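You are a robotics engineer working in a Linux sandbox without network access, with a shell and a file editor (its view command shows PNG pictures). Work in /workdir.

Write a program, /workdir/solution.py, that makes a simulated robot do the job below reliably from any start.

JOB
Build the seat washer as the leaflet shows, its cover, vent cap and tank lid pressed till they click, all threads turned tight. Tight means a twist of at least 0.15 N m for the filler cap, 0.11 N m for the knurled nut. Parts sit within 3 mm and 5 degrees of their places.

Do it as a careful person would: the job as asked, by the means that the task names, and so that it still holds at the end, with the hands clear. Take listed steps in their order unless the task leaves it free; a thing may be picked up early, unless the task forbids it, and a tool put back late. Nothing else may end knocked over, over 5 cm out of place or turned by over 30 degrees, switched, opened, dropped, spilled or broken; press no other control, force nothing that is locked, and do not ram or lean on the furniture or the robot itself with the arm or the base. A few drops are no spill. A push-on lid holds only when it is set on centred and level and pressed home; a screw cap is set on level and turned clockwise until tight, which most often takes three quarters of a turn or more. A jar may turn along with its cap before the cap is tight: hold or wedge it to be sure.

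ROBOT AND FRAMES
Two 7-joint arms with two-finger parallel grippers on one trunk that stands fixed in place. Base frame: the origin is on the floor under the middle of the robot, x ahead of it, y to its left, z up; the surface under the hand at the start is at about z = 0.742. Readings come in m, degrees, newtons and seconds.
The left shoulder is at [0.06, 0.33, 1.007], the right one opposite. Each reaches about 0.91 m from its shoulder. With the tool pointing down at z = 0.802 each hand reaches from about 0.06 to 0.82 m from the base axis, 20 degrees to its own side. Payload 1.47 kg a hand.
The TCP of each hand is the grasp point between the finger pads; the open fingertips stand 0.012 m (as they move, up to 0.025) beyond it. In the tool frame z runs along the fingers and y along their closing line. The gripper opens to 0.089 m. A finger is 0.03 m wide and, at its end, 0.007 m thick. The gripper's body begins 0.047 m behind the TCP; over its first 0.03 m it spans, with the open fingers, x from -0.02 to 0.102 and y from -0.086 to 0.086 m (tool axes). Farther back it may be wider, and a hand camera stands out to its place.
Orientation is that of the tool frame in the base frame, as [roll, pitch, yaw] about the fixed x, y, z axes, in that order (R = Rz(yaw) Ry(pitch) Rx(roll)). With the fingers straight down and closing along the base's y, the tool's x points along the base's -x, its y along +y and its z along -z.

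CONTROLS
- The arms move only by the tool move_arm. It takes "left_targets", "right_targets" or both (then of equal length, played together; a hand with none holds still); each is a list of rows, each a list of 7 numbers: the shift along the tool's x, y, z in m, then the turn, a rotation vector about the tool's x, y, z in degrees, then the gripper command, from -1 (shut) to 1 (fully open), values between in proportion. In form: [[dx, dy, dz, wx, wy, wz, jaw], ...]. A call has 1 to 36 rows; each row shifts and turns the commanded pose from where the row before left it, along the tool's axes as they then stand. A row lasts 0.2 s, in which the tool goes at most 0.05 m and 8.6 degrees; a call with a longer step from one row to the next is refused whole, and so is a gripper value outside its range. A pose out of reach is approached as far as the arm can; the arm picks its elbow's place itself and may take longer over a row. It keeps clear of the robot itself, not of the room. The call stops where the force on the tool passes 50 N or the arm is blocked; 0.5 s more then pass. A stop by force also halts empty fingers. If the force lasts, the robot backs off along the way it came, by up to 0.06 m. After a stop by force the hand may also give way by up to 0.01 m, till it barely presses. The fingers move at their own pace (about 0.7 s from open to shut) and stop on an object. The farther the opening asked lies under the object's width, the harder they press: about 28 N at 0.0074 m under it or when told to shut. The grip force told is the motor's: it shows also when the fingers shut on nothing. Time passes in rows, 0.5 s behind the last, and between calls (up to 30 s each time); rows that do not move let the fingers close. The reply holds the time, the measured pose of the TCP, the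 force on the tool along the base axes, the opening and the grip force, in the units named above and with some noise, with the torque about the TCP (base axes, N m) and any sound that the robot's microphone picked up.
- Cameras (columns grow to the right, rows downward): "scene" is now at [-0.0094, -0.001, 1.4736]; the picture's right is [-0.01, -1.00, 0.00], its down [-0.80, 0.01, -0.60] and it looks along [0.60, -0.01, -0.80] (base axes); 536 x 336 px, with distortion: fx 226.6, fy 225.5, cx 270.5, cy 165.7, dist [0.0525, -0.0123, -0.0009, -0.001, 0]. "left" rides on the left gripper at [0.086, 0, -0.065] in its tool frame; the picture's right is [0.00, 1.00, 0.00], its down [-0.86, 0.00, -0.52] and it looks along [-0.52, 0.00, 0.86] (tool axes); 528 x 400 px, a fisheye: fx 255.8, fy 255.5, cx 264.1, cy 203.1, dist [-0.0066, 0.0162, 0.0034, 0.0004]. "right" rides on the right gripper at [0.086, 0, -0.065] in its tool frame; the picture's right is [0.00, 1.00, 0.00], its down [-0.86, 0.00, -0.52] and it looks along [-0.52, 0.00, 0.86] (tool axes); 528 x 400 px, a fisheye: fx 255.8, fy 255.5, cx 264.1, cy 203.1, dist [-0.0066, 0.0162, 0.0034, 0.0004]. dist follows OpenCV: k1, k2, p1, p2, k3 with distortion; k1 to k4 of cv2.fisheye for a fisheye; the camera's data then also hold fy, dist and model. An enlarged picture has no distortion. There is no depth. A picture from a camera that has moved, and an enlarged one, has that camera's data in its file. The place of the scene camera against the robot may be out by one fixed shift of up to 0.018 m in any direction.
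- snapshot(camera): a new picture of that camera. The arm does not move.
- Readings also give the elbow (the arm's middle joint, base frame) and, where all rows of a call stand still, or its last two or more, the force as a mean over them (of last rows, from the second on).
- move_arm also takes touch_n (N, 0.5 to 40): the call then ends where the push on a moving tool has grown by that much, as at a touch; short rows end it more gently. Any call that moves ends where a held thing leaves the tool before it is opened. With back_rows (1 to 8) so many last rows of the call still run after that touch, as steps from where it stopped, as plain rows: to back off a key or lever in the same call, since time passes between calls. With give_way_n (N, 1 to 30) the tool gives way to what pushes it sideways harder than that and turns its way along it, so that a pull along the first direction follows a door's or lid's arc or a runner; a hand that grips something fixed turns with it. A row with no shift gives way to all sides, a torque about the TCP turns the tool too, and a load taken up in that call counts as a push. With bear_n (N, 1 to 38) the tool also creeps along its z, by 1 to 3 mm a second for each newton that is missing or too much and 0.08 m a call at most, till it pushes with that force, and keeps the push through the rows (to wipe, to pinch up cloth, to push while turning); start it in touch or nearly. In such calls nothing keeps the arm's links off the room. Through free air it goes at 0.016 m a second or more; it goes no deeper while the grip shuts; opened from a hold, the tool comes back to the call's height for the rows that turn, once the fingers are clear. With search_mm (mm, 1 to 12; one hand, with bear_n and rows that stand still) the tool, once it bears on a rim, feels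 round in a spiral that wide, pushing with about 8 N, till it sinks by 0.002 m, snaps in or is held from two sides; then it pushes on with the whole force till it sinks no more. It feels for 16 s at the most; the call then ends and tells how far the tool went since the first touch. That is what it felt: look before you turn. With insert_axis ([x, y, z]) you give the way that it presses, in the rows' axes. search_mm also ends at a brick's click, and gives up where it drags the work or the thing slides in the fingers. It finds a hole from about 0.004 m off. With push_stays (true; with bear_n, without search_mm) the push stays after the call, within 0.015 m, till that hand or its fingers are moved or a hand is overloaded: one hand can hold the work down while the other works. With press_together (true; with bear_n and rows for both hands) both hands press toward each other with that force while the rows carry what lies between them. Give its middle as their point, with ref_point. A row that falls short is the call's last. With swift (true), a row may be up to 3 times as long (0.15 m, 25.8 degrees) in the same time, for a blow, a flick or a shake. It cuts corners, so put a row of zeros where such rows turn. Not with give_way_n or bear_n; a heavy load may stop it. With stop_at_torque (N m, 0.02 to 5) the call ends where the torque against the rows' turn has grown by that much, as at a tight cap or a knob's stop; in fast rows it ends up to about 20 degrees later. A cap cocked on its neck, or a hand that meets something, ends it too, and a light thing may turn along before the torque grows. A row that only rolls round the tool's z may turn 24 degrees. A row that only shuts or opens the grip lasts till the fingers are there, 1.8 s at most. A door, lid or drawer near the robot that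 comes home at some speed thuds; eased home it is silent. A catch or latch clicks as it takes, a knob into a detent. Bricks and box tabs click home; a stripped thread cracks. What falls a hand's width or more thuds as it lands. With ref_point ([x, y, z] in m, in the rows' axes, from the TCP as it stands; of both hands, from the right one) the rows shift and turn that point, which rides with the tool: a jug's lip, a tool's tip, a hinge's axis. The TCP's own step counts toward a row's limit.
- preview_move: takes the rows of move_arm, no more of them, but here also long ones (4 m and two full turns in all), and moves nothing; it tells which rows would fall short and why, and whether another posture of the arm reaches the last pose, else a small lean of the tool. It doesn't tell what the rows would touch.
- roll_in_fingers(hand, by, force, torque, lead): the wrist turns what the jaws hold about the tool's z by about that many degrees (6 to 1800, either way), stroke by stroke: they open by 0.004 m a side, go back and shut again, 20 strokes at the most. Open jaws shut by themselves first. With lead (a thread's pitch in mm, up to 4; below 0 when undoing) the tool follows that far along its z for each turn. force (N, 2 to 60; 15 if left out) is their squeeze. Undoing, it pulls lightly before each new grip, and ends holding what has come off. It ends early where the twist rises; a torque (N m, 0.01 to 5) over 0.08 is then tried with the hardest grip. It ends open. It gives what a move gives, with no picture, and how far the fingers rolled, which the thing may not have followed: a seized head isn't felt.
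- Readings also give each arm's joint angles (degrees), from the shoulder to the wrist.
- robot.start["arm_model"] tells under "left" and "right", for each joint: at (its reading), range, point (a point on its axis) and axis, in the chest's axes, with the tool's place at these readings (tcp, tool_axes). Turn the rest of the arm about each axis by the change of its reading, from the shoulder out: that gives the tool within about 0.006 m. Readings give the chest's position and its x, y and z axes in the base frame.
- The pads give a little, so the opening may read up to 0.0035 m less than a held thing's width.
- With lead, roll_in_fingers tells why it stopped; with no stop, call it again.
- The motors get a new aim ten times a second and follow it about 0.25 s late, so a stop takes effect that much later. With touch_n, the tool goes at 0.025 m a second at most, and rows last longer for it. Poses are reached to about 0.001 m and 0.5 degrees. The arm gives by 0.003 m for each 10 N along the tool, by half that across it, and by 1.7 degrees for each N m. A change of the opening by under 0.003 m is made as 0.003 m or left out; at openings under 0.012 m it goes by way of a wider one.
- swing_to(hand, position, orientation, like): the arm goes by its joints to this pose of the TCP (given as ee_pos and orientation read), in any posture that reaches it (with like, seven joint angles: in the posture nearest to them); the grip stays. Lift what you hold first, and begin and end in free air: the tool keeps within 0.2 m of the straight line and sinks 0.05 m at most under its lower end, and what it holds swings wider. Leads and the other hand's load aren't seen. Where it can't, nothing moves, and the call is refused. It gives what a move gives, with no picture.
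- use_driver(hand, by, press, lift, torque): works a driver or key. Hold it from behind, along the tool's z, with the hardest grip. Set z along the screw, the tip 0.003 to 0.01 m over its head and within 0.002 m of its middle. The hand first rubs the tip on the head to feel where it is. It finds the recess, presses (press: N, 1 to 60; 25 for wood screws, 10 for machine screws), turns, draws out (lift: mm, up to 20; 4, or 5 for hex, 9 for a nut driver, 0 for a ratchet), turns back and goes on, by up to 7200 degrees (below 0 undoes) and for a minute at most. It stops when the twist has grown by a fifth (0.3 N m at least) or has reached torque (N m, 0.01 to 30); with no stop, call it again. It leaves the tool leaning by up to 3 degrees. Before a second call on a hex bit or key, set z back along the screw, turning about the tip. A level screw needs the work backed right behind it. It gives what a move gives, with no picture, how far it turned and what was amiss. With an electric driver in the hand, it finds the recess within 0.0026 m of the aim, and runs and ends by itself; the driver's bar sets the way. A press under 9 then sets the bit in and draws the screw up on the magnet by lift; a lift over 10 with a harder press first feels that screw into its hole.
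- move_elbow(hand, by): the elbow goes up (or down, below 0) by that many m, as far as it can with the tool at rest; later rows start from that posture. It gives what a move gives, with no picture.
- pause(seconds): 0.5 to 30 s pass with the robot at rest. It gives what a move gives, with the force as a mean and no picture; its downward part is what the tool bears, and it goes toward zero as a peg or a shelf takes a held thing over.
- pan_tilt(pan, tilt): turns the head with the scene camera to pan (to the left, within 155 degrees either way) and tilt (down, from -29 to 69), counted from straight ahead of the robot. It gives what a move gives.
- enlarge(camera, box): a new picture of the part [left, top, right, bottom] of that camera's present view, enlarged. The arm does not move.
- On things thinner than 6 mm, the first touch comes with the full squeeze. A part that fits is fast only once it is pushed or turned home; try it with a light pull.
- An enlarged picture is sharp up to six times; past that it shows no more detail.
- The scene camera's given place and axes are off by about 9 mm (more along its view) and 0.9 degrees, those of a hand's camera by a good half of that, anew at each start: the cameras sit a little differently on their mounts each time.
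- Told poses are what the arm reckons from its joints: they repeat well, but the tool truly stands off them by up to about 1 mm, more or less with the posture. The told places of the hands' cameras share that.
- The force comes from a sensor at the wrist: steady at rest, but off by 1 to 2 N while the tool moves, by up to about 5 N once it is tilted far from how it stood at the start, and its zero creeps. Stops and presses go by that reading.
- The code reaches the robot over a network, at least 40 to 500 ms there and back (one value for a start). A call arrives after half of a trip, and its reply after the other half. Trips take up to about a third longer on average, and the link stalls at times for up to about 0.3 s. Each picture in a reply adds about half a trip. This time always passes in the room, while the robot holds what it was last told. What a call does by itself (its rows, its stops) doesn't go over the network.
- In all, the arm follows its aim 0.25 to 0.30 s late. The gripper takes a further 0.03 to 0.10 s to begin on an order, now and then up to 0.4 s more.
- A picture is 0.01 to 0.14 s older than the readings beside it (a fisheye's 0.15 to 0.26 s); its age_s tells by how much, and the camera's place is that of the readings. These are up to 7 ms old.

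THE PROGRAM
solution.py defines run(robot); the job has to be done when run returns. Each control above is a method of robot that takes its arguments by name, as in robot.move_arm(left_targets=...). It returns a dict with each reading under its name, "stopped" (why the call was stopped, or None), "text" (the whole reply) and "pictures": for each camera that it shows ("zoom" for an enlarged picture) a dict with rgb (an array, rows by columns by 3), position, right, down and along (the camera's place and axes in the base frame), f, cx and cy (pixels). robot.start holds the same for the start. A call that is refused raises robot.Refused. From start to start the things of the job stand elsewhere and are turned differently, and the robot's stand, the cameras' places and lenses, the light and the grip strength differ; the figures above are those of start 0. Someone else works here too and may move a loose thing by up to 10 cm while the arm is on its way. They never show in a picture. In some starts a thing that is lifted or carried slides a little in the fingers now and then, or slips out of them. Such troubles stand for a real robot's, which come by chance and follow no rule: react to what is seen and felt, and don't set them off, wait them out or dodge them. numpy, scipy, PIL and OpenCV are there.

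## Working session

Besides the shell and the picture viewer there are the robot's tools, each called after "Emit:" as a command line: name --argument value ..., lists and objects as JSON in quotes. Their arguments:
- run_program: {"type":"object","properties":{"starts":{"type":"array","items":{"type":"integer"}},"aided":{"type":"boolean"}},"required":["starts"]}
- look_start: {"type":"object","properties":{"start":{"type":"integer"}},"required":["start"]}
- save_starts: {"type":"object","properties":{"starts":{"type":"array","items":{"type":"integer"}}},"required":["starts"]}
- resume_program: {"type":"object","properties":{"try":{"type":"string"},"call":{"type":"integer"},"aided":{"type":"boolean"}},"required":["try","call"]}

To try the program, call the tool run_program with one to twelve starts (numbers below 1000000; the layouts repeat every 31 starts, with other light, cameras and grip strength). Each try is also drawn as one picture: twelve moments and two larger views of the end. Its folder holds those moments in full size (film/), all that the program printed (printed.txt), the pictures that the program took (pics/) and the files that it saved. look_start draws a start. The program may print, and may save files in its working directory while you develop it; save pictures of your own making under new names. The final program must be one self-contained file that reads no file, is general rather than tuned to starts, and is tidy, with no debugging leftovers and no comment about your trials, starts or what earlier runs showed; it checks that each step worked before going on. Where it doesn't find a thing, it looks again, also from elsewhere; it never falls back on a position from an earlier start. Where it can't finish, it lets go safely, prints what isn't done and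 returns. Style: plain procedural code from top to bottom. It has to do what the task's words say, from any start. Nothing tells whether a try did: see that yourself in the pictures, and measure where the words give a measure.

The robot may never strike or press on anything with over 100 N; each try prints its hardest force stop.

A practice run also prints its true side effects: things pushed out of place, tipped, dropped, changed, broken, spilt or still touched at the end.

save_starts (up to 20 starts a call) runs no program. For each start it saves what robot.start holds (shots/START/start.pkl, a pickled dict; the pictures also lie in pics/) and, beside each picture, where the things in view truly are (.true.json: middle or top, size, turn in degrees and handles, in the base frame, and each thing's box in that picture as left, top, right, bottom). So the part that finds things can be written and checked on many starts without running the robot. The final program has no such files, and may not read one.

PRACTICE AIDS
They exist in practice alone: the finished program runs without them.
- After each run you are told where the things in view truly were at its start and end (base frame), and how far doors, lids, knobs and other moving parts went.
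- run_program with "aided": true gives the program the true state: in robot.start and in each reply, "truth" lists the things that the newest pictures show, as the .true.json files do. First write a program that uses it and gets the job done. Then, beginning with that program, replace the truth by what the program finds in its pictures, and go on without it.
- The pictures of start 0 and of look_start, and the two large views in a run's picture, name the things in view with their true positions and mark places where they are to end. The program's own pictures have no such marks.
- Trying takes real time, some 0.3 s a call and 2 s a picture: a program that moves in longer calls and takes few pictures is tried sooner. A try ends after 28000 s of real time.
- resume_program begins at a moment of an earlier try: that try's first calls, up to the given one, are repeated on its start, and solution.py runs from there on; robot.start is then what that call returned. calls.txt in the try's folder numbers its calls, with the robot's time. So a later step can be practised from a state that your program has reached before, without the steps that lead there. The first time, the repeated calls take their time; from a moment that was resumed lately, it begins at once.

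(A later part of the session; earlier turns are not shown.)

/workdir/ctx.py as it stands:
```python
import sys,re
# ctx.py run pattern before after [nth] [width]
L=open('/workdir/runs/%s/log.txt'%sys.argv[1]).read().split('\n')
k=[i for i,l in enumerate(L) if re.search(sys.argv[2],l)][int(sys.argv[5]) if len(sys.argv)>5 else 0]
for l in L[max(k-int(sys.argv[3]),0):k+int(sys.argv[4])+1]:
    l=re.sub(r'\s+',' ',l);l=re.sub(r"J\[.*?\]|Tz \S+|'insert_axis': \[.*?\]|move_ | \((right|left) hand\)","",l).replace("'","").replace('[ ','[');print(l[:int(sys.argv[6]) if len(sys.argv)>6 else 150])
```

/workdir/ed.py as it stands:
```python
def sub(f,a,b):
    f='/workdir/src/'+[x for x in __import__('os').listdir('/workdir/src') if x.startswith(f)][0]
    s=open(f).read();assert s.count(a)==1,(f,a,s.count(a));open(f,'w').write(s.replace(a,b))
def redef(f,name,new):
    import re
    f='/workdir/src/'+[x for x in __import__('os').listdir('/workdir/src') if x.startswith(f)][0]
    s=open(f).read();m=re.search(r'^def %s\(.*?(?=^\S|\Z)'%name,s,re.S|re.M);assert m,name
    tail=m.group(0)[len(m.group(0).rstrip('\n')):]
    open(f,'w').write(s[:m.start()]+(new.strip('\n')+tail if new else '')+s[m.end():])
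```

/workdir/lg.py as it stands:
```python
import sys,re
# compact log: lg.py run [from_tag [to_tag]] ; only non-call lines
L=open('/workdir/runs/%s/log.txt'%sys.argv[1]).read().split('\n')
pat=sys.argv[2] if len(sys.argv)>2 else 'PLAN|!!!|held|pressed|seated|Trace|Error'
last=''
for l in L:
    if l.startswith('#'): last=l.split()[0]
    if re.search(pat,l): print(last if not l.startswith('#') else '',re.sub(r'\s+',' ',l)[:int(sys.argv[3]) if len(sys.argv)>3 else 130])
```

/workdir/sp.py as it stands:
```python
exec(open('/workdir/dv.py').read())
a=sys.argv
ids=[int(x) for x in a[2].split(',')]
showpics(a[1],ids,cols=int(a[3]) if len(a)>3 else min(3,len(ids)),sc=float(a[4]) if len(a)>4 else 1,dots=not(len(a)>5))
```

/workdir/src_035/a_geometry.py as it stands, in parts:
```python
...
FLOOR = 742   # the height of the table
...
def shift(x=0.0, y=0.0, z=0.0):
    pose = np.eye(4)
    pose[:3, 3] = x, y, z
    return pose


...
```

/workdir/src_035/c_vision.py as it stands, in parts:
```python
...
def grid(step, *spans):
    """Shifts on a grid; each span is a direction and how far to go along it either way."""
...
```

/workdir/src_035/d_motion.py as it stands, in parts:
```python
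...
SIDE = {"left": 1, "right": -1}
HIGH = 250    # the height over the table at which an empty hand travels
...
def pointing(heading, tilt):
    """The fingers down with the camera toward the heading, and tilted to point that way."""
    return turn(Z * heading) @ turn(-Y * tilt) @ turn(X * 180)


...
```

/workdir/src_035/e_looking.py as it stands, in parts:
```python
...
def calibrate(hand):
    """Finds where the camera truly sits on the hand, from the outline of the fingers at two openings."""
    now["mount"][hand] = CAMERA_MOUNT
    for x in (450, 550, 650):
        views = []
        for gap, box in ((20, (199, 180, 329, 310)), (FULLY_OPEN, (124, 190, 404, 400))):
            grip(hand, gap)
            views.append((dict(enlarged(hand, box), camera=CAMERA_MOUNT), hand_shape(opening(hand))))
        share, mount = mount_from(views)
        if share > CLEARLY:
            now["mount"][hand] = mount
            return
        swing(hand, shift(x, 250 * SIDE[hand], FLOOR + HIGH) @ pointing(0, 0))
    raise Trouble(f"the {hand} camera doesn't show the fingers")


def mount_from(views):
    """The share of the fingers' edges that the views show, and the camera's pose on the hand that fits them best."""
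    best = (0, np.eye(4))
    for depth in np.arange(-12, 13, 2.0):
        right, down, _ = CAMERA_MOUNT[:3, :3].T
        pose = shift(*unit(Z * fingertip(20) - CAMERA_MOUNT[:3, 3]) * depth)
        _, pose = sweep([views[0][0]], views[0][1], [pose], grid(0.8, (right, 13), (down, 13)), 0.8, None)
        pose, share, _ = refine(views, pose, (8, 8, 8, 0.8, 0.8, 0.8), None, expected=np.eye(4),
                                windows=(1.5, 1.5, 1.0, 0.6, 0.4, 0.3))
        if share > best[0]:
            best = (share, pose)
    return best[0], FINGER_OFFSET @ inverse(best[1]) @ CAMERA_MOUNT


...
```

```bash
cd /workdir && python3 - <<'EOF'
from ed import *
sub('e_l','for depth in np.arange(-12, 13, 2.0):','for depth in np.arange(-30, 31, 2.0):')
sub('e_l','grid(0.8, (right, 13), (down, 13))','grid(0.8, (right, 20), (down, 20))')
sub('e_l','for x in (450, 550, 650):','for x in (560, 620, 680):')
sub('e_l','shift(x, 250 * SIDE[hand], FLOOR + HIGH) @ pointing(0, 0)','shift(x, 250 * SIDE[hand], FLOOR + HIGH) @ pointing(0, 30)')
EOF
python3 ctx.py 035_start34 "checkpoint boot" 0 75 0 150 | grep -v "^#.*picture"
```

```text
=== checkpoint boot call 122
#123 259s R 7 [712.3, -245.1, 991.2] F [-0.2, 0.0, -0.5]  g 33.3 0.0 
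PLAN boot final 18 right pinch 42.6 tilt 0 from [507. 86. 742.] roll 92 to [722. -151. 766.] roll -5
#124 262s swing R 0 [506.6, 85.8, 991.6] F [-0.1, 0.3, -0.5]  g 33.3 0.0  
#125 263s R 3 [507.1, 85.7, 991.9] F [-0.3, 0.2, -0.3]  g 56.5 0.1 
#127 265s R 5 [506.7, 85.9, 871.9] F [-0.3, 0.1, -0.4]  g 56.5 0.0 
#128 269s R 15 {touch_n: 5} [507.1, 85.8, 808.2] F [-0.2, 0.3, -0.2]  g 56.5 0.1  
 sight boot 0.98 d[0.68 -1.76 0.08] r[-0.13 0.05 0. ] [507.9 84. 742.08] tilt 0.1 yaw 0.0
 true-minus-mine boot [0.1 1. -0.1] true [0.508, 0.085, 0.76] tilt 0 yaw 18.0
#130 271s R 6 {touch_n: 5} [507.6, 84.5, 792.0] F [-0.5, 0.3, -0.1]  g 56.5 0.2 
#131 273s R 5 [507.9, 84.4, 792.8] F [-0.3, 0.5, 1.6]  g 34.5 7.2 
#132 274s R 5 [507.6, 84.6, 822.7] F [-0.3, 0.2, -0.7]  g 34.5 7.2 
#133 276s R 20 [519.6, 71.8, 925.5] F [-0.5, 0.2, -0.5]  g 31.2 0.0  stopped in row 4: the held thing left the tool 
!!! boot: it slipped out of the fingers
#134 278s R 5 [519.6, 71.6, 992.3] F [-0.5, 0.3, -0.1]  g 31.2 0.1 
SEEK boot
#135 281s swing R 0 [471.4, 71.2, 1016.6] F [-0.5, 0.6, -0.4]  g 31.2 0.1  
#136 283s R 3 [471.6, 71.5, 1016.7] F [-0.2, 0.8, -0.3]  g 88.7 0.0 
#138 286s swing R 0 [379.3, -500.1, 1041.8] F [-0.3, 0.2, -0.2]  g 88.7 0.1  
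#139 289s swing L 0 [372.3, 161.2, 1016.7] F [0.3, -0.1, -0.2]  g 33.3 0.1  
#140 291s L 3 [371.4, 161.4, 1016.8] F [0.5, -0.1, -0.2]  g 88.7 0.1 
#142 295s swing L 0 [380.4, 500.2, 1042.3] F [0.4, -0.6, -0.5]  g 88.7 0.0  
#143 298s swing R 0 [561.7, -19.1, 1016.4] F [-0.4, 0.7, -0.1]  g 88.7 0.1  
#144 300s R 3 [561.7, -18.1, 1016.8] F [-0.5, 0.8, 0.0]  g 88.7 0.1 
#146 302s swing R 0 [461.3, 84.7, 1017.0] F [-0.5, 0.5, -0.2]  g 88.7 0.1  
#147 304s R 3 [461.3, 84.7, 1016.8] F [-0.4, 0.4, -0.3]  g 88.7 0.0 
#149 307s swing R 0 [380.0, -499.9, 1042.3] F [-0.6, 0.7, -0.1]  g 88.7 0.1  
#150 311s swing L 0 [372.3, 173.9, 1017.0] F [0.3, -0.1, 0.0]  g 88.7 0.0  
#151 312s L 3 [372.2, 174.1, 1017.0] F [0.4, -0.6, -0.3]  g 88.7 0.1 
#153 315s swing L 0 [380.3, 500.3, 1042.0] F [0.4, -0.8, -0.3]  g 88.7 0.0  
#154 319s swing R 0 [550.6, -5.8, 1016.7] F [-0.5, 0.4, -0.3]  g 88.7 0.0  
#155 320s R 3 [550.7, -5.8, 1016.7] F [-0.5, 0.3, -0.4]  g 88.7 0.1 
 fallen boot [509. 85. 760.] 0.99 [507.95 85.31 780.04] tilt 179.6 yaw 128.6
 sought boot [507.95 85.31 780.04] tilt 179.6 yaw 128.6
 true-minus-mine boot [1.1 0.6 -2. ] true [0.509, 0.086, 0.76] tilt 0 yaw 39.0
PLAN boot RELAY 26 left pinch 42.6 tilt 120 from [508. 85. 780.] roll 39 to [474. 69. 763.] roll -22
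#157 344s swing R 0 [380.6, -499.8, 1042.1] F [-0.3, 0.7, -0.4]  g 88.7 0.0  
#158 346s swing L 0 [491.6, 87.3, 992.5] F [1.0, -1.1, -1.0]  g 88.7 0.0  
#159 348s L 3 [491.6, 86.9, 992.3] F [0.7, -1.3, -0.9]  g 56.8 0.1 
#161 350s L 5 [491.7, 87.3, 872.2] F [0.8, -1.1, -0.8]  g 56.8 0.0 
#162 353s L 15 {touch_n: 5} [491.1, 87.7, 811.2] F [0.4, -1.2, -0.7]  g 56.8 0.0  
 sight boot 0.99 d[0.32 0.26 -0.51] r[-0.06 -0.28 -0.42] [508.27 85.57 779.53] tilt 179.6 yaw 128.2
 true-minus-mine boot [0.6 0.3 -1.5] true [0.509, 0.086, 0.76] tilt 0 yaw 39.0
#164 356s L 10 {touch_n: 5} [491.5, 88.1, 774.8] F [0.6, -1.0, -1.0]  g 56.8 0.0  
#165 358s L 5 [491.5, 88.2, 774.9] F [0.4, -0.9, -0.6]  g 34.5 5.9 
#166 359s L 4 [491.1, 88.9, 804.7] F [0.5, -1.1, -1.4]  g 34.5 5.7 
#167 364s L 18 [471.1, 73.6, 914.5] F [0.5, -0.4, -0.3]  g 34.5 6.1  
#168 369s L 23 {touch_n: 5} [471.9, 72.7, 809.9] F [0.3, -0.7, -0.3]  g 34.5 5.6  
 held boot 0.84 d[1.24 0.3 -0.34] r[0.22 -0.05 0.26]
 true-minus-mine boot [-1.7 2.9 -0.6] true [0.464, 0.086, 0.792] tilt 90 yaw 31.0
#170 370s L 3 [471.0, 73.8, 796.1] F [0.2, -0.4, -0.5]  g 34.5 5.6 
#171 373s L 11 {touch_n: 2.5} [470.1, 74.4, 781.4] F [0.4, -0.8, 0.0]  g 34.5 6.0  stopped in row 10: TOUCH 
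#172 374s L 3 [470.2, 74.5, 781.3] F [0.5, -0.6, 0.1]  g 50.0 0.1 
#173 376s L 5 [470.8, 73.6, 806.2] F [0.3, -0.7, -0.3]  g 50.0 0.0 
PLAN boot RELAY 26 right pinch 42.6 tilt 60 from [474. 69. 763.] roll 62 to [465. 84. 742.] roll -48
#174 379s L 7 [471.2, 73.0, 992.4] F [0.6, -0.5, -0.2]  g 50.0 0.0 
#175 381s swing L 0 [379.6, 500.5, 1042.5] F [0.5, -0.8, -0.4]  g 50.0 0.1  
#176 384s swing R 0 [453.6, 104.0, 991.8] F [-0.3, 0.2, -0.5]  g 88.7 0.1  
#177 386s R 3 [453.5, 103.8, 991.9] F [-0.2, 0.2, -0.5]  g 56.8 0.0 
#179 388s R 5 [453.2, 103.3, 872.4] F [-0.4, 0.3, -0.2]  g 56.8 0.2 
#180 392s R 13 {touch_n: 5} [453.7, 103.2, 819.0] F [0.0, 0.9, -0.3]  g 56.8 0.0  
 sight boot 0.58 d[-1.02 0.35 0.15] r[0.27 0.15 -0.04] [472.55 69.16 763.45] tilt 89.7 yaw 29.6
 askew boot 0 [472.55 69.16 763.45] tilt 89.7 yaw 29.6
```

```bash
cd /workdir && python3 ctx.py 035_start40 "slipped" 8 200 0 140 | grep -v "picture\|swing\| 3 \[" | head -60
```

```text
#151 338s L 19 {touch_n: 5} [571.6, 176.7, 788.5] F [-0.2, 0.0, -0.1]  g 35.3 0.0  
 sight nut 0.8 d[-0.75 -0.1 1.07] r[0.07 0.11 0. ] [570.96 176.65 743.07] tilt 0.1 yaw -0.0
 true-minus-mine nut [0. 0.4 -1.6] true [0.571, 0.177, 0.748] tilt 0 yaw 34.0
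#153 341s L 6 {touch_n: 5} [570.6, 176.5, 773.5] F [0.0, 0.1, 0.3]  g 35.3 0.0 
#154 343s L 5 [570.7, 176.5, 773.7] F [-0.2, 0.1, 0.3]  g 21.6 28.0 
#155 345s L 5 [570.2, 176.8, 804.4] F [0.0, 0.4, -0.3]  g 21.6 27.7 
#156 347s L 11 [599.1, 146.4, 911.7] F [-0.1, 0.2, 0.3]  g 8.4 0.0  stopped in row 5: the held thing left the tool {heard: thud}
!!! nut: it slipped out of the fingers
#157 349s L 5 [599.2, 146.5, 992.2] F [-0.1, 0.1, 0.2]  g 8.4 0.1 
SEEK nut
 fallen nut [621. 208. 756.] 0.53 [621.95 206.51 743.95] tilt 29.3 yaw 149.8
 fallen nut [633. 191. 793.] 0.58 [640.18 200.04 799.38] tilt 70.5 yaw -93.3
 fallen nut [619. 226. 747.] 0.52 [627.26 211.58 751.03] tilt 77.0 yaw 140.6
 sought nut [640.18 200.04 799.38] tilt 70.5 yaw -93.3
 true-minus-mine nut [-18.3 16.1 -49.6] true [0.622, 0.21, 0.752] tilt 90 yaw 45.0
PLAN nut RELAY 28 left pinch 21.6 tilt 50 from [640. 200. 799.] roll -68 to [492. 161. 742.] roll 11
 search nut 1 0.40 [623.28 208.94 742. ] tilt 0.0 yaw -0.3
#199 456s L 5 [641.4, 186.1, 871.9] F [-0.2, 0.2, 0.3]  g 35.6 0.0 
#200 458s L 7 {touch_n: 5} [641.1, 186.0, 850.5] F [-0.2, 0.4, 0.5]  g 35.6 0.0 
 sight nut 0 d[0. 0. 0.] r[0. -0. -0.] [640.18 200.04 799.38] tilt 70.5 yaw -93.3
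 askew nut 0 [640.18 200.04 799.38] tilt 70.5 yaw -93.3
!!! nut: it isnt where it was
#202 462s L 6 [641.0, 185.9, 991.7] F [-0.2, 0.2, 0.4]  g 35.6 0.1 
SEEK nut
 fallen nut [620. 209. 754.] 0.54 [618.77 211.34 756.31] tilt 157.4 yaw 91.1
 fallen nut [635. 196. 791.] 0.62 [639.87 178.23 783.6 ] tilt 92.0 yaw -81.5
 sought nut [639.87 178.23 783.6 ] tilt 92.0 yaw -81.5
 true-minus-mine nut [-17.7 25.3 -31.4] true [0.622, 0.21, 0.752] tilt 90 yaw 45.0
!!! nut: no hand can get at it
SEEK nut
 fallen nut [620. 208. 756.] 0.53 [617.59 211.51 755.84] tilt 150.7 yaw 120.1
 fallen nut [637. 195. 791.] 0.60 [647.12 191.78 780.69] tilt 87.4 yaw -95.6
 sought nut [647.12 191.78 780.69] tilt 87.4 yaw -95.6
 true-minus-mine nut [-25.3 24.7 -29. ] true [0.622, 0.21, 0.752] tilt 90 yaw 45.0
!!! nut: no hand can get at it
SEEK nut
 fallen nut [620. 208. 755.] 0.55 [618.02 211.7 758.11] tilt 154.9 yaw 128.6
 fallen nut [637. 194. 793.] 0.55 [637.82 186.44 798.48] tilt 107.0 yaw -86.2
 sought nut [637.82 186.44 798.48] tilt 107.0 yaw -86.2
 true-minus-mine nut [-15.6 17.4 -44.6] true [0.622, 0.21, 0.752] tilt 90 yaw 45.0
PLAN clean RELAY 34 left pinch 58.6 tilt 0 from [677. 328. 742.] roll 8 to [762. 296. 742.] roll -87
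 search nut 1 0.39 [626.79 214.69 742. ] tilt 0.0 yaw -0.2
#287 682s L 5 [676.9, 328.3, 892.1] F [0.0, 0.4, 0.8]  g 72.8 0.0 
#288 684s L 5 {touch_n: 5} [677.1, 328.2, 882.6] F [-0.2, 0.3, 1.0]  g 72.8 0.1 
 sight clean 0.86 d[0.1 -0.14 0.35] r[-0.1 0.37 -0.28] [677.21 327.87 742.35] tilt 0.4 yaw 97.3
 true-minus-mine clean [0.4 1. -0.4] true [0.678, 0.329, 0.799] tilt 0 yaw -83.0
#290 688s L 14 {touch_n: 5} [677.7, 328.2, 831.9] F [-0.1, 0.4, 0.8]  g 72.8 0.1  
#291 692s L 5 [677.7, 328.5, 832.2] F [0.0, 0.7, 0.8]  g 58.8 27.8 
#292 693s L 5 [677.5, 328.2, 862.7] F [0.0, 0.3, 0.2]  g 58.8 27.7 
#293 697s L 15 [761.6, 296.0, 900.1] F [-0.1, 0.5, 0.1]  g 58.8 27.3  
#294 700s L 10 {touch_n: 5} [761.6, 295.7, 863.1] F [-0.1, 0.3, 0.1]  g 58.8 27.6  
 held clean 0.77 d[0.03 0.08 0.12] r[0.03 0.11 -0.67]
 true-minus-mine clean [-0.5 -0.7 -0.1] true [0.761, 0.295, 0.83] tilt 0 yaw -180.0
#296 703s L 4 [761.2, 295.7, 840.8] F [0.3, 0.4, 0.4]  g 58.8 27.7 
#297 705s L 7 {touch_n: 2.5} [761.8, 295.4, 832.7] F [0.1, -0.1, 1.2]  g 58.8 27.2 stopped in row 7: TOUCH 
#299 709s L 6 [761.1, 295.7, 872.9] F [-0.1, 0.4, 0.9]  g 66.9 0.1 
PLAN nut RELAY 34 left pinch 21.6 tilt 53 from [638. 186. 798.] roll 84 to [477. 221. 742.] roll -1
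#300 713s L 6 [761.2, 295.5, 992.0] F [-0.3, 0.3, 0.9]  g 66.9 0.0 
 search nut 1 0.00 
#304 722s L 5 [636.9, 209.9, 872.3] F [-0.4, 0.2, 1.0]  g 35.6 0.0 
```

```bash
cd /workdir && python3 ctx.py 035_start11 "slipped" 8 200 0 140 | grep -v "picture\|swing\| 3 \[" | head -40; echo; python3 ctx.py 035_start12 "checkpoint first" 0 230 0 150 | grep -v "picture\|swing\| 3 \[" | head -70
```

```text
 true-minus-mine first seal [0.3 -0.2 -0.5] true [0.646, 0.123, 0.788] tilt 1 yaw -23.0
#60 140s L 11 {touch_n: 2.5} [646.1, 124.5, 798.0] F [0.4, 1.1, -0.7]  g 21.9 4.8  stopped in row 9: TOUCH 
#62 144s L 9 {touch_n: 2.5} [646.2, 123.9, 799.3] F [0.2, 0.9, 0.1]  g 22.5 4.9  stopped in row 7: TOUCH 
#64 148s L 9 {touch_n: 2.5} [645.8, 124.8, 798.2] F [1.6, 0.1, -0.8]  g 21.9 4.9  stopped in row 8: TOUCH 
!!! first seal: it slipped out of the fingers
#67 152s L 7 [643.2, 124.3, 992.3] F [-0.4, 0.0, 0.0]  g 32.1 0.1 
SEEK first seal
 fallen seal [648. 124. 782.] 0.66 [645.91 123.14 775.69] tilt 177.6 yaw -180.0
 fallen seal [699. 34. 781.] 0.32 [706.11 28.85 776.12] tilt 153.0 yaw -12.5
 fallen seal [641. 143. 796.] 0.38 [639.79 150.05 777.68] tilt 106.8 yaw -86.0
 sought first seal [645.91 123.14 775.69] tilt 177.6 yaw -180.0
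 true-minus-mine first seal [1.1 1. -1.4] true [0.647, 0.124, 0.77] tilt 0 yaw -21.0
PLAN first seal RELAY 34 left pinch 25.8 tilt 149 from [646. 123. 776.] roll -60 to [492. 6. 755.] roll -108
 search strainer 1 0.37 [669.29 329.33 742. ] tilt 0.0 yaw -0.1
#115 286s L 5 [645.3, 113.5, 871.6] F [0.1, -0.4, 0.3]  g 39.9 0.0 
#116 290s L 15 {touch_n: 5} [645.8, 112.9, 811.2] F [-0.1, 0.0, 0.3]  g 39.9 0.1  
 sight first seal 0 d[0. 0. 0.] r[-0. -0. 0.] [645.91 123.14 775.69] tilt 177.6 yaw -180.0
 askew first seal 0 [645.91 123.14 775.69] tilt 177.6 yaw -180.0
!!! first seal: it isnt where it was
#118 292s L 7 [645.8, 112.0, 991.8] F [0.1, -0.4, 0.4]  g 39.9 0.1 
SEEK first seal
 fallen seal [647. 125. 781.] 0.70 [645.45 122.72 766.41] tilt 5.0 yaw 1.1
 fallen seal [699. 34. 781.] 0.34 [706.28 28.55 776.42] tilt 152.6 yaw -12.6
 fallen seal [651. 108. 789.] 0.72 [646.06 123.4 777.34] tilt 177.3 yaw 180.0
 sought first seal [646.06 123.4 777.34] tilt 177.3 yaw 180.0
 true-minus-mine first seal [1. 0.8 -3.1] true [0.647, 0.124, 0.77] tilt 0 yaw -21.0
PLAN first seal RELAY 33 left pinch 25.8 tilt 149 from [646. 123. 777.] roll -60 to [492. 6. 755.] roll -108
 search strainer 1 0.39 [669.28 328.71 742. ] tilt 0.0 yaw -0.1
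#166 431s L 5 [645.9, 113.9, 872.2] F [0.0, -0.6, 0.6]  g 39.6 0.1 
#167 435s L 14 {touch_n: 5} [646.8, 113.2, 812.9] F [0.2, -0.7, 0.7]  g 39.6 0.0  
 sight first seal 0 d[0. 0. 0.] r[-0. 0. -0.] [646.06 123.4 777.34] tilt 177.3 yaw 180.0
 askew first seal 0 [646.06 123.4 777.34] tilt 177.3 yaw 180.0
!!! first seal: it isnt where it was
#169 438s L 7 [646.6, 112.6, 991.6] F [0.2, -0.8, 0.4]  g 39.6 0.0 
SEEK first seal
 fallen seal [647. 125. 782.] 0.72 [646.02 123.45 776.99] tilt 175.0 yaw 77.2
 sought first seal [646.02 123.45 776.99] tilt 175.0 yaw 77.2
 true-minus-mine first seal [1. 0.9 -2.8] true [0.647, 0.124, 0.77] tilt 0 yaw -21.0
PLAN first seal RELAY 33 left pinch 25.8 tilt 147 from [646. 123. 777.] roll -59 to [492. 6. 755.] roll -107
#195 509s L 5 [646.6, 113.6, 872.2] F [-0.2, -0.3, 0.7]  g 39.9 0.0 

=== checkpoint first seal call 41
PLAN first seal RELAY 26 left pinch 25.8 tilt 0 from [609. 292. 742.] roll -56 to [435. -202. 742.] roll 25
 search nozzle 1 0.21 [433.05 289. 742. ] tilt 0.0 yaw 161.2
#45 123s L 5 [608.7, 291.9, 872.2] F [-0.2, 0.2, -0.1]  g 39.2 0.0 
#46 128s L 20 {touch_n: 5} [608.9, 292.1, 783.9] F [0.0, 0.0, 0.3]  g 39.2 0.2  
 sight first seal 0.98 d[-3.28 -0.9 0.08] r[-0. -0.08 -0. ] [605.66 291.22 742.08] tilt 0.1 yaw -0.1
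 true-minus-mine first seal [0.3 -0.2 -0.3] true [0.606, 0.291, 0.746] tilt 0 yaw -109.0
#48 131s L 6 {touch_n: 5} [605.8, 290.7, 769.0] F [-0.3, 0.4, 0.4]  g 39.2 0.1 
#49 133s L 5 [605.8, 290.7, 769.3] F [-0.3, 0.2, 0.3]  g 26.3 0.8 stopped in row 5: the held thing left the tool 
#50 135s L 5 [606.0, 290.0, 800.5] F [-0.3, 0.4, -0.1]  g 24.4 3.8 
#51 139s L 17 [435.8, -202.8, 906.7] F [-0.4, 0.2, 0.2]  g 24.4 4.0  
#52 143s L 24 {touch_n: 5} [436.5, -202.9, 854.8] F [-0.4, 0.0, 0.5]  g 24.4 4.3  stopped in row 13: TOUCH 
!!! first seal: the arm was stopped on its way
#53 145s L 5 [435.4, -203.3, 885.1] F [-0.3, 0.2, -0.1]  g 24.4 3.7 
#54 149s L 15 [604.1, 291.5, 908.5] F [-0.2, 0.2, 0.1]  g 24.4 3.5  
#55 154s L 24 {touch_n: 5} [605.0, 289.1, 798.9] F [-0.4, 0.1, 0.3]  g 24.4 3.9  
 held first seal 0.8 d[-1.34 -0.04 -1.68] r[0.1 -3.56 0.03]
 true-minus-mine first seal [0.7 -0.5 0.4] true [0.605, 0.29, 0.778] tilt 4 yaw -110.0
#57 157s L 4 [605.5, 291.5, 775.5] F [-0.7, 0.0, -0.1]  g 24.4 3.6 
#58 159s L 7 {touch_n: 2.5} [606.0, 291.4, 767.9] F [-0.8, 0.1, -0.2]  g 24.4 3.9 stopped in row 6: TOUCH 
#60 162s L 4 [606.0, 291.1, 790.1] F [-0.6, -0.1, -0.4]  g 33.9 0.1 
#61 165s L 8 [605.4, 290.4, 992.1] F [-0.4, -0.1, 0.3]  g 33.9 0.1 
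SEEK base
 search base 3 0.84 [667.03 -67.1 742. ] tilt 0.0 yaw 107.2
 sought base [667.03 -67.1 742. ] tilt 0.0 yaw 107.2
 true-minus-mine base [-0. 0.1 -0. ] true [0.667, -0.067, 0.766] tilt 0 yaw 107.0
PLAN first seal RELAY 26 left pinch 25.8 tilt 0 from [606. 291. 742.] roll -56 to [435. -202. 742.] roll 25
 search nozzle 1 0.25 [431.61 288.65 742. ] tilt 0.0 yaw 161.6
#76 199s L 5 [605.5, 290.9, 871.8] F [-0.4, -0.2, 0.1]  g 40.0 0.0 
#77 204s L 20 {touch_n: 5} [605.5, 290.8, 784.2] F [-0.2, 0.0, -0.1]  g 40.0 0.1  
 sight first seal 1.0 d[0.47 -0.5 0.13] r[-0. -0.09 -0. ] [606.13 290.72 742.21] tilt 0.2 yaw -0.1
 true-minus-mine first seal [-0.1 0.3 -0.5] true [0.606, 0.291, 0.746] tilt 0 yaw -111.0
#79 206s L 6 {touch_n: 5} [606.2, 290.9, 769.2] F [-0.3, -0.1, 0.1]  g 40.0 0.2 
#80 209s L 5 [606.4, 290.9, 769.0] F [0.0, 0.0, 0.0]  g 24.4 3.2 stopped in row 5: the held thing left the tool 
#81 211s L 5 [606.1, 290.8, 799.5] F [-0.3, 0.2, -0.3]  g 24.4 4.1 
#82 215s L 17 [435.5, -202.0, 906.2] F [-0.5, 0.1, -0.1]  g 24.4 4.0  
#83 219s L 24 {touch_n: 5} [435.8, -202.3, 854.7] F [-0.4, -0.1, 0.6]  g 24.4 4.1  stopped in row 13: TOUCH 
!!! first seal: the arm was stopped on its way
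#84 221s L 5 [435.2, -202.0, 884.8] F [-0.6, -0.4, -0.1]  g 24.4 4.3 
#85 224s L 15 [604.8, 292.0, 906.0] F [-0.6, 0.0, -0.1]  g 24.4 3.7  
#86 230s L 24 {touch_n: 5} [605.9, 290.3, 797.9] F [-0.4, -0.2, 0.2]  g 24.4 4.3  
 held first seal 0.9 d[-1.19 0. -1.41] r[0.24 -3.1 0.1 ]
 true-minus-mine first seal [0.5 -1.1 1.2] true [0.606, 0.29, 0.778] tilt 3 yaw -113.0
#88 233s L 4 [605.9, 290.0, 775.0] F [-0.5, -0.2, -0.3]  g 24.4 3.8 
#89 235s L 7 {touch_n: 2.5} [606.0, 290.3, 767.8] F [-0.4, -0.2, 0.4]  g 24.4 3.6 stopped in row 6: TOUCH 
#91 238s L 4 [606.1, 290.4, 789.9] F [-0.3, 0.0, -0.3]  g 33.9 0.0 
#92 240s L 8 [606.5, 292.1, 991.8] F [-0.3, 0.0, -0.3]  g 33.9 0.0 
SEEK base
 search base 3 0.83 [667.29 -67.33 742. ] tilt 0.0 yaw 107.1
 sought base [667.29 -67.33 742. ] tilt 0.0 yaw 107.1
 true-minus-mine base [-0.3 0.3 -0. ] true [0.667, -0.067, 0.766] tilt 0 yaw 107.0
PLAN first seal RELAY 26 left pinch 25.8 tilt 0 from [606. 291. 742.] roll -56 to [435. -202. 742.] roll 25
 search nozzle 1 0.21 [374.6 292.84 742. ] tilt 0.0 yaw 153.3
#107 273s L 5 [605.4, 290.9, 871.8] F [-0.3, -0.1, 0.0]  g 40.0 0.0 
#108 278s L 20 {touch_n: 5} [606.2, 290.7, 783.8] F [-0.7, -0.3, 0.0]  g 40.0 0.1  
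 sight first seal 1.0 d[0.57 -1.6 -0.14] r[-0.03 -0.06 -0.02] [606.7 289.13 742.07] tilt 0.2 yaw -0.1
 true-minus-mine first seal [0.3 -0.1 -0.3] true [0.607, 0.289, 0.746] tilt 0 yaw -114.0
#110 280s L 6 {touch_n: 5} [607.2, 289.5, 768.6] F [-0.5, -0.5, 0.0]  g 40.0 0.2 
#111 282s L 5 [607.2, 289.5, 768.7] F [-0.5, -0.5, 0.1]  g 23.5 4.8 
#112 284s L 5 [606.8, 289.1, 799.3] F [-0.6, -0.1, -0.3]  g 23.5 5.0 
#113 289s L 17 [435.5, -202.1, 907.3] F [-0.6, -0.1, -0.1]  g 23.5 4.7  
#114 292s L 24 {touch_n: 5} [436.4, -202.1, 854.9] F [-0.9, -0.2, 0.5]  g 23.5 4.8  stopped in row 13: TOUCH 
!!! first seal: the arm was stopped on its way
#115 294s L 5 [434.8, -201.7, 875.1] F [-0.6, 0.2, -0.5]  g 22.4 0.1 stopped in row 3: the held thing left the tool 
!!! first seal: it slipped out of the fingers
#116 296s L 6 [434.3, -201.7, 992.1] F [-0.4, 0.1, 0.0]  g 22.4 0.1 
SEEK first seal
 fallen seal [430. -217. 752.] 0.35 [434.99 -223.91 757.96] tilt 108.1 yaw 165.0
 fallen seal [404. -177. 752.] 0.33 [400.71 -188.45 750.66] tilt 74.8 yaw -157.4
 fallen seal [389. -167. 750.] 0.51 [383.42 -177.21 752.27] tilt 98.2 yaw -172.6
```

```bash
cd /workdir && grep -n "picture" runs/035_start40/log.txt | awk -F'[# ]' '$2>157 && $2<200 {printf "%s ", $2}'; python3 sp.py 035_start40 160,164,168,171,174,177 3 0.75
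```

```text
160 163 167 171 174 177 180 183 186 189 192 195 198 Traceback (most recent call last):
  File "/workdir/sp.py", line 4, in <module>
    showpics(a[1],ids,cols=int(a[3]) if len(a)>3 else min(3,len(ids)),sc=float(a[4]) if len(a)>4 else 1,dots=not(len(a)>5))
    ~~~~~~~~^^^^^^^^^^^^^^^^^^^^^^^^^^^^^^^^^^^^^^^^^^^^^^^^^^^^^^^^^^^^^^^^^^^^^^^^^^^^^^^^^^^^^^^^^^^^^^^^^^^^^^^^^^^^^^^
  File "<string>", line 48, in showpics
  File "<string>", line 37, in loadpic
FileNotFoundError: [Errno 2] No such file or directory: '/workdir/runs/035_start40/p0164.pkl'
```

```bash
cd /workdir && python3 sp.py 035_start40 160,163,167,171,174,177 3 0.7
```

```text
(no output)
```

View /workdir/v.png

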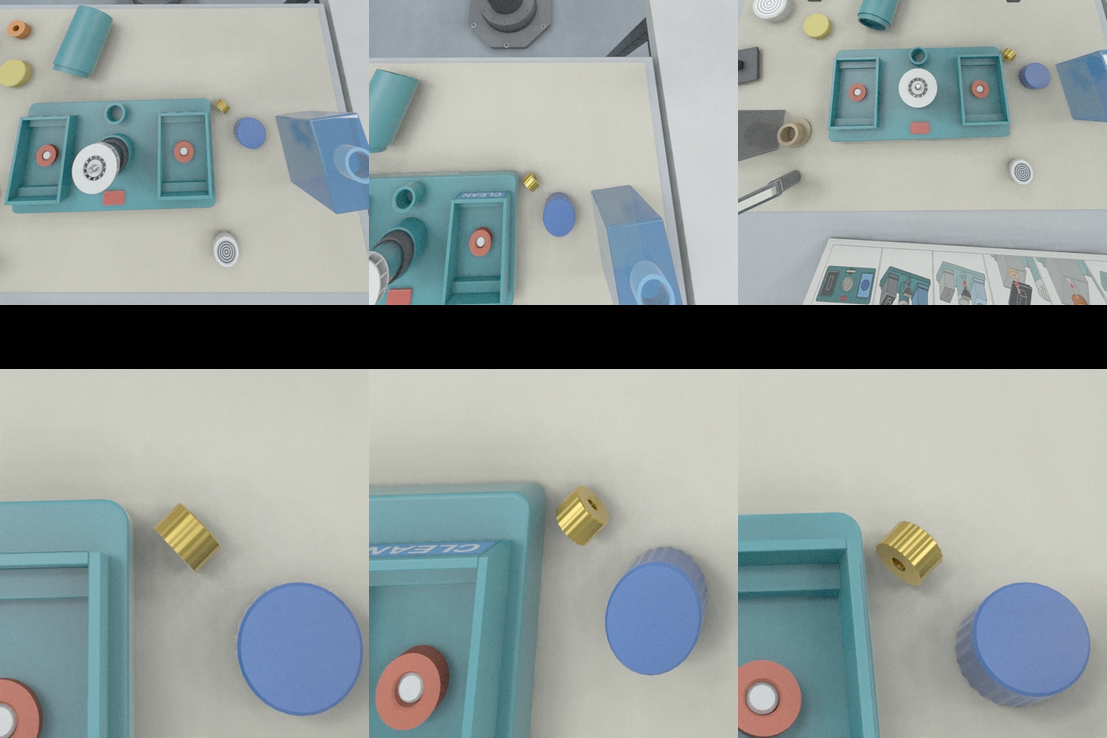

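```bash
cd /workdir && python3 lg.py 035_start31 "PLAN|!!!|held|seated|eased|true-minus-mine .* seal" 140 | head -42; python3 lg.py 035_start10 "PLAN.*seal|!!!|held.*seal" 140 | head -20
```

```text
#28 PLAN first seal final 27 left pinch 25.8 tilt 0 from [520. 135. 742.] roll -7 to [579. 21. 766.] roll -11
#35  true-minus-mine first seal [ 0.4 0.5 -0.6] true [0.521, 0.136, 0.746] tilt 0 yaw -7.0
#41  held first seal 0.8 d[ 4.6 -0.26 -5.28] r[-0.24 1.67 -0.05]
#41  true-minus-mine first seal [-3.7 3.4 -5.6] true [0.579, 0.022, 0.786] tilt 0 yaw -19.0
#41 !!! first seal: it has slid too far in the fingers
#45  held first seal 0.81 d[0.1 0.11 0.25] r[-0.25 0.73 0.02]
#45  true-minus-mine first seal [-4.2 2. -5. ] true [0.517, 0.137, 0.77] tilt 2 yaw -7.0
#50 PLAN first seal final 27 left pinch 25.8 tilt 0 from [521. 135. 742.] roll -7 to [580. 21. 766.] roll -11
#56  true-minus-mine first seal [ 0.1 -0.2 -0.7] true [0.517, 0.138, 0.746] tilt 0 yaw -8.0
#62  held first seal 0.83 d[ 4. -0.22 -4.07] r[-0.04 1.05 0.08]
#62  true-minus-mine first seal [-2.8 2. -4.6] true [0.58, 0.02, 0.785] tilt 0 yaw -19.0
#62 !!! first seal: it has slid too far in the fingers
#66  held first seal 0.81 d[0.1 0.24 0.19] r[0.08 0.88 0.07]
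#66  true-minus-mine first seal [-2.8 2.1 -4.3] true [0.514, 0.139, 0.772] tilt 1 yaw -7.0
#71 PLAN first seal final 27 right pinch 25.8 tilt 0 from [517. 138. 742.] roll 14 to [580. 21. 766.] roll 14
#78  true-minus-mine first seal [ 0.6 -0. -0.5] true [0.514, 0.139, 0.746] tilt 0 yaw -7.0
#84  held first seal 0.9 d[ 4.43 0.07 -3.47] r[-0.15 1.38 -0.01]
#84  true-minus-mine first seal [-1.8 -3.1 -3.4] true [0.581, 0.02, 0.786] tilt 0 yaw -19.0
#84 !!! first seal: it has slid too far in the fingers
#88  held first seal 0.85 d[ 0.11 -0.05 0.2 ] r[0.07 0.69 0.06]
#88  true-minus-mine first seal [-1.3 -4.1 -3.5] true [0.512, 0.135, 0.773] tilt 1 yaw -8.0
#93 PLAN first seal final 27 right pinch 25.8 tilt 0 from [513. 139. 742.] roll 14 to [580. 21. 766.] roll 14
#99  true-minus-mine first seal [-0.2 -0.5 -0.4] true [0.511, 0.135, 0.746] tilt 0 yaw -8.0
#105  held first seal 0.88 d[ 3.35 0.05 -3.61] r[0.04 1.27 0.06]
#105  true-minus-mine first seal [-1.7 -2.8 -3.4] true [0.58, 0.02, 0.786] tilt 0 yaw -19.0
#105 !!! first seal: it has slid too far in the fingers
#109  held first seal 0.86 d[ 0.06 -0. 0.08] r[-0.02 0.51 0.09]
#109  true-minus-mine first seal [-1.5 -3.1 -3.5] true [0.51, 0.132, 0.773] tilt 1 yaw -7.0
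#114 PLAN first seal final 27 right pinch 25.8 tilt 0 from [511. 135. 742.] roll 14 to [580. 21. 766.] roll 14
#120  true-minus-mine first seal [-0.2 0.2 -0.6] true [0.509, 0.132, 0.746] tilt 0 yaw -7.0
#126  held first seal 0.84 d[ 4.76 0.02 -4.18] r[0.06 1.74 0.05]
#126  true-minus-mine first seal [-2.6 -3.2 -4.3] true [0.58, 0.021, 0.785] tilt 0 yaw -19.0
#126 !!! first seal: it has slid too far in the fingers
#130  held first seal 0.85 d[0.05 0.05 0.14] r[-0.05 0.69 0.06]
#130  true-minus-mine first seal [-1.5 -3.7 -4.3] true [0.508, 0.129, 0.772] tilt 2 yaw -7.0
#135 PLAN first seal final 27 left pinch 25.8 tilt 0 from [509. 132. 742.] roll 69 to [580. 21. 766.] roll -11
#142  true-minus-mine first seal [ 0.4 0.6 -0.9] true [0.509, 0.129, 0.746] tilt 0 yaw -7.0
#148  held first seal 0.9 d[ 0.42 -0. -0.37] r[ 0.14 -0.6 0.21]
#148  true-minus-mine first seal [ 0. 0.1 -0.6] true [0.58, 0.021, 0.786] tilt 0 yaw -95.0
#150  eased first seal d[0. 0. 0.] r[ 0. -0. -0.]
#155  seated first seal 0.8 d[ 0.05 -0.03 0.84] r[ 1. 0.18 -0. ]
#155  true-minus-mine first seal [ 0.2 0.3 -1.1] true [0.58, 0.021, 0.77] tilt 0 yaw -95.0
#28 PLAN first seal final 26 left pinch 25.8 tilt 0 from [512. 180. 742.] roll -27 to [578. 20. 766.] roll -13
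#41  held first seal 0.95 d[-0.09 0.07 0.43] r[-0.05 -0.51 -0.07]
#49 PLAN second seal final 33 left pinch 25.8 tilt 8 from [580. 214. 742.] roll -35 to [ 579. -168. 766.] roll -16
#61  held second seal 0.87 d[ 4.86 -0. -4.35] r[-0.16 2.86 -0.18]
#61 !!! second seal: it has slid too far in the fingers
#65  held second seal 0.81 d[-0.08 0.07 0.28] r[-0. 0.4 0.05]
#70 PLAN second seal final 33 left pinch 25.8 tilt 8 from [579. 214. 742.] roll -35 to [ 579. -168. 766.] roll -16
#82  held second seal 0.88 d[ 5.3 0.02 -4.78] r[-0.25 3.05 -0.24]
#82 !!! second seal: it has slid too far in the fingers
#86  held second seal 0.82 d[-0.2 0.04 0.34] r[-0.08 0.19 0.04]
#91 PLAN second seal final 33 left pinch 25.8 tilt 8 from [577. 217. 742.] roll -35 to [ 579. -168. 766.] roll -16
#103  held second seal 0.87 d[ 4.48 0.03 -3.58] r[-0.11 2.39 -0.15]
#103 !!! second seal: it has slid too far in the fingers
#107  held second seal 0.82 d[-0.13 -0.04 0.25] r[0.04 0.36 0.09]
#112 PLAN second seal final 34 left pinch 25.8 tilt 8 from [573. 221. 743.] roll -35 to [ 579. -168. 766.] roll -16
#124  held second seal 0.73 d[ 1.07 0.05 -0.61] r[-0.08 -0.31 -0.09]
#571 !!! The seat washer is built.Exception ignored on flushing sys.stdout:
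BrokenPipeError: [Errno 32] Broken pipe
```

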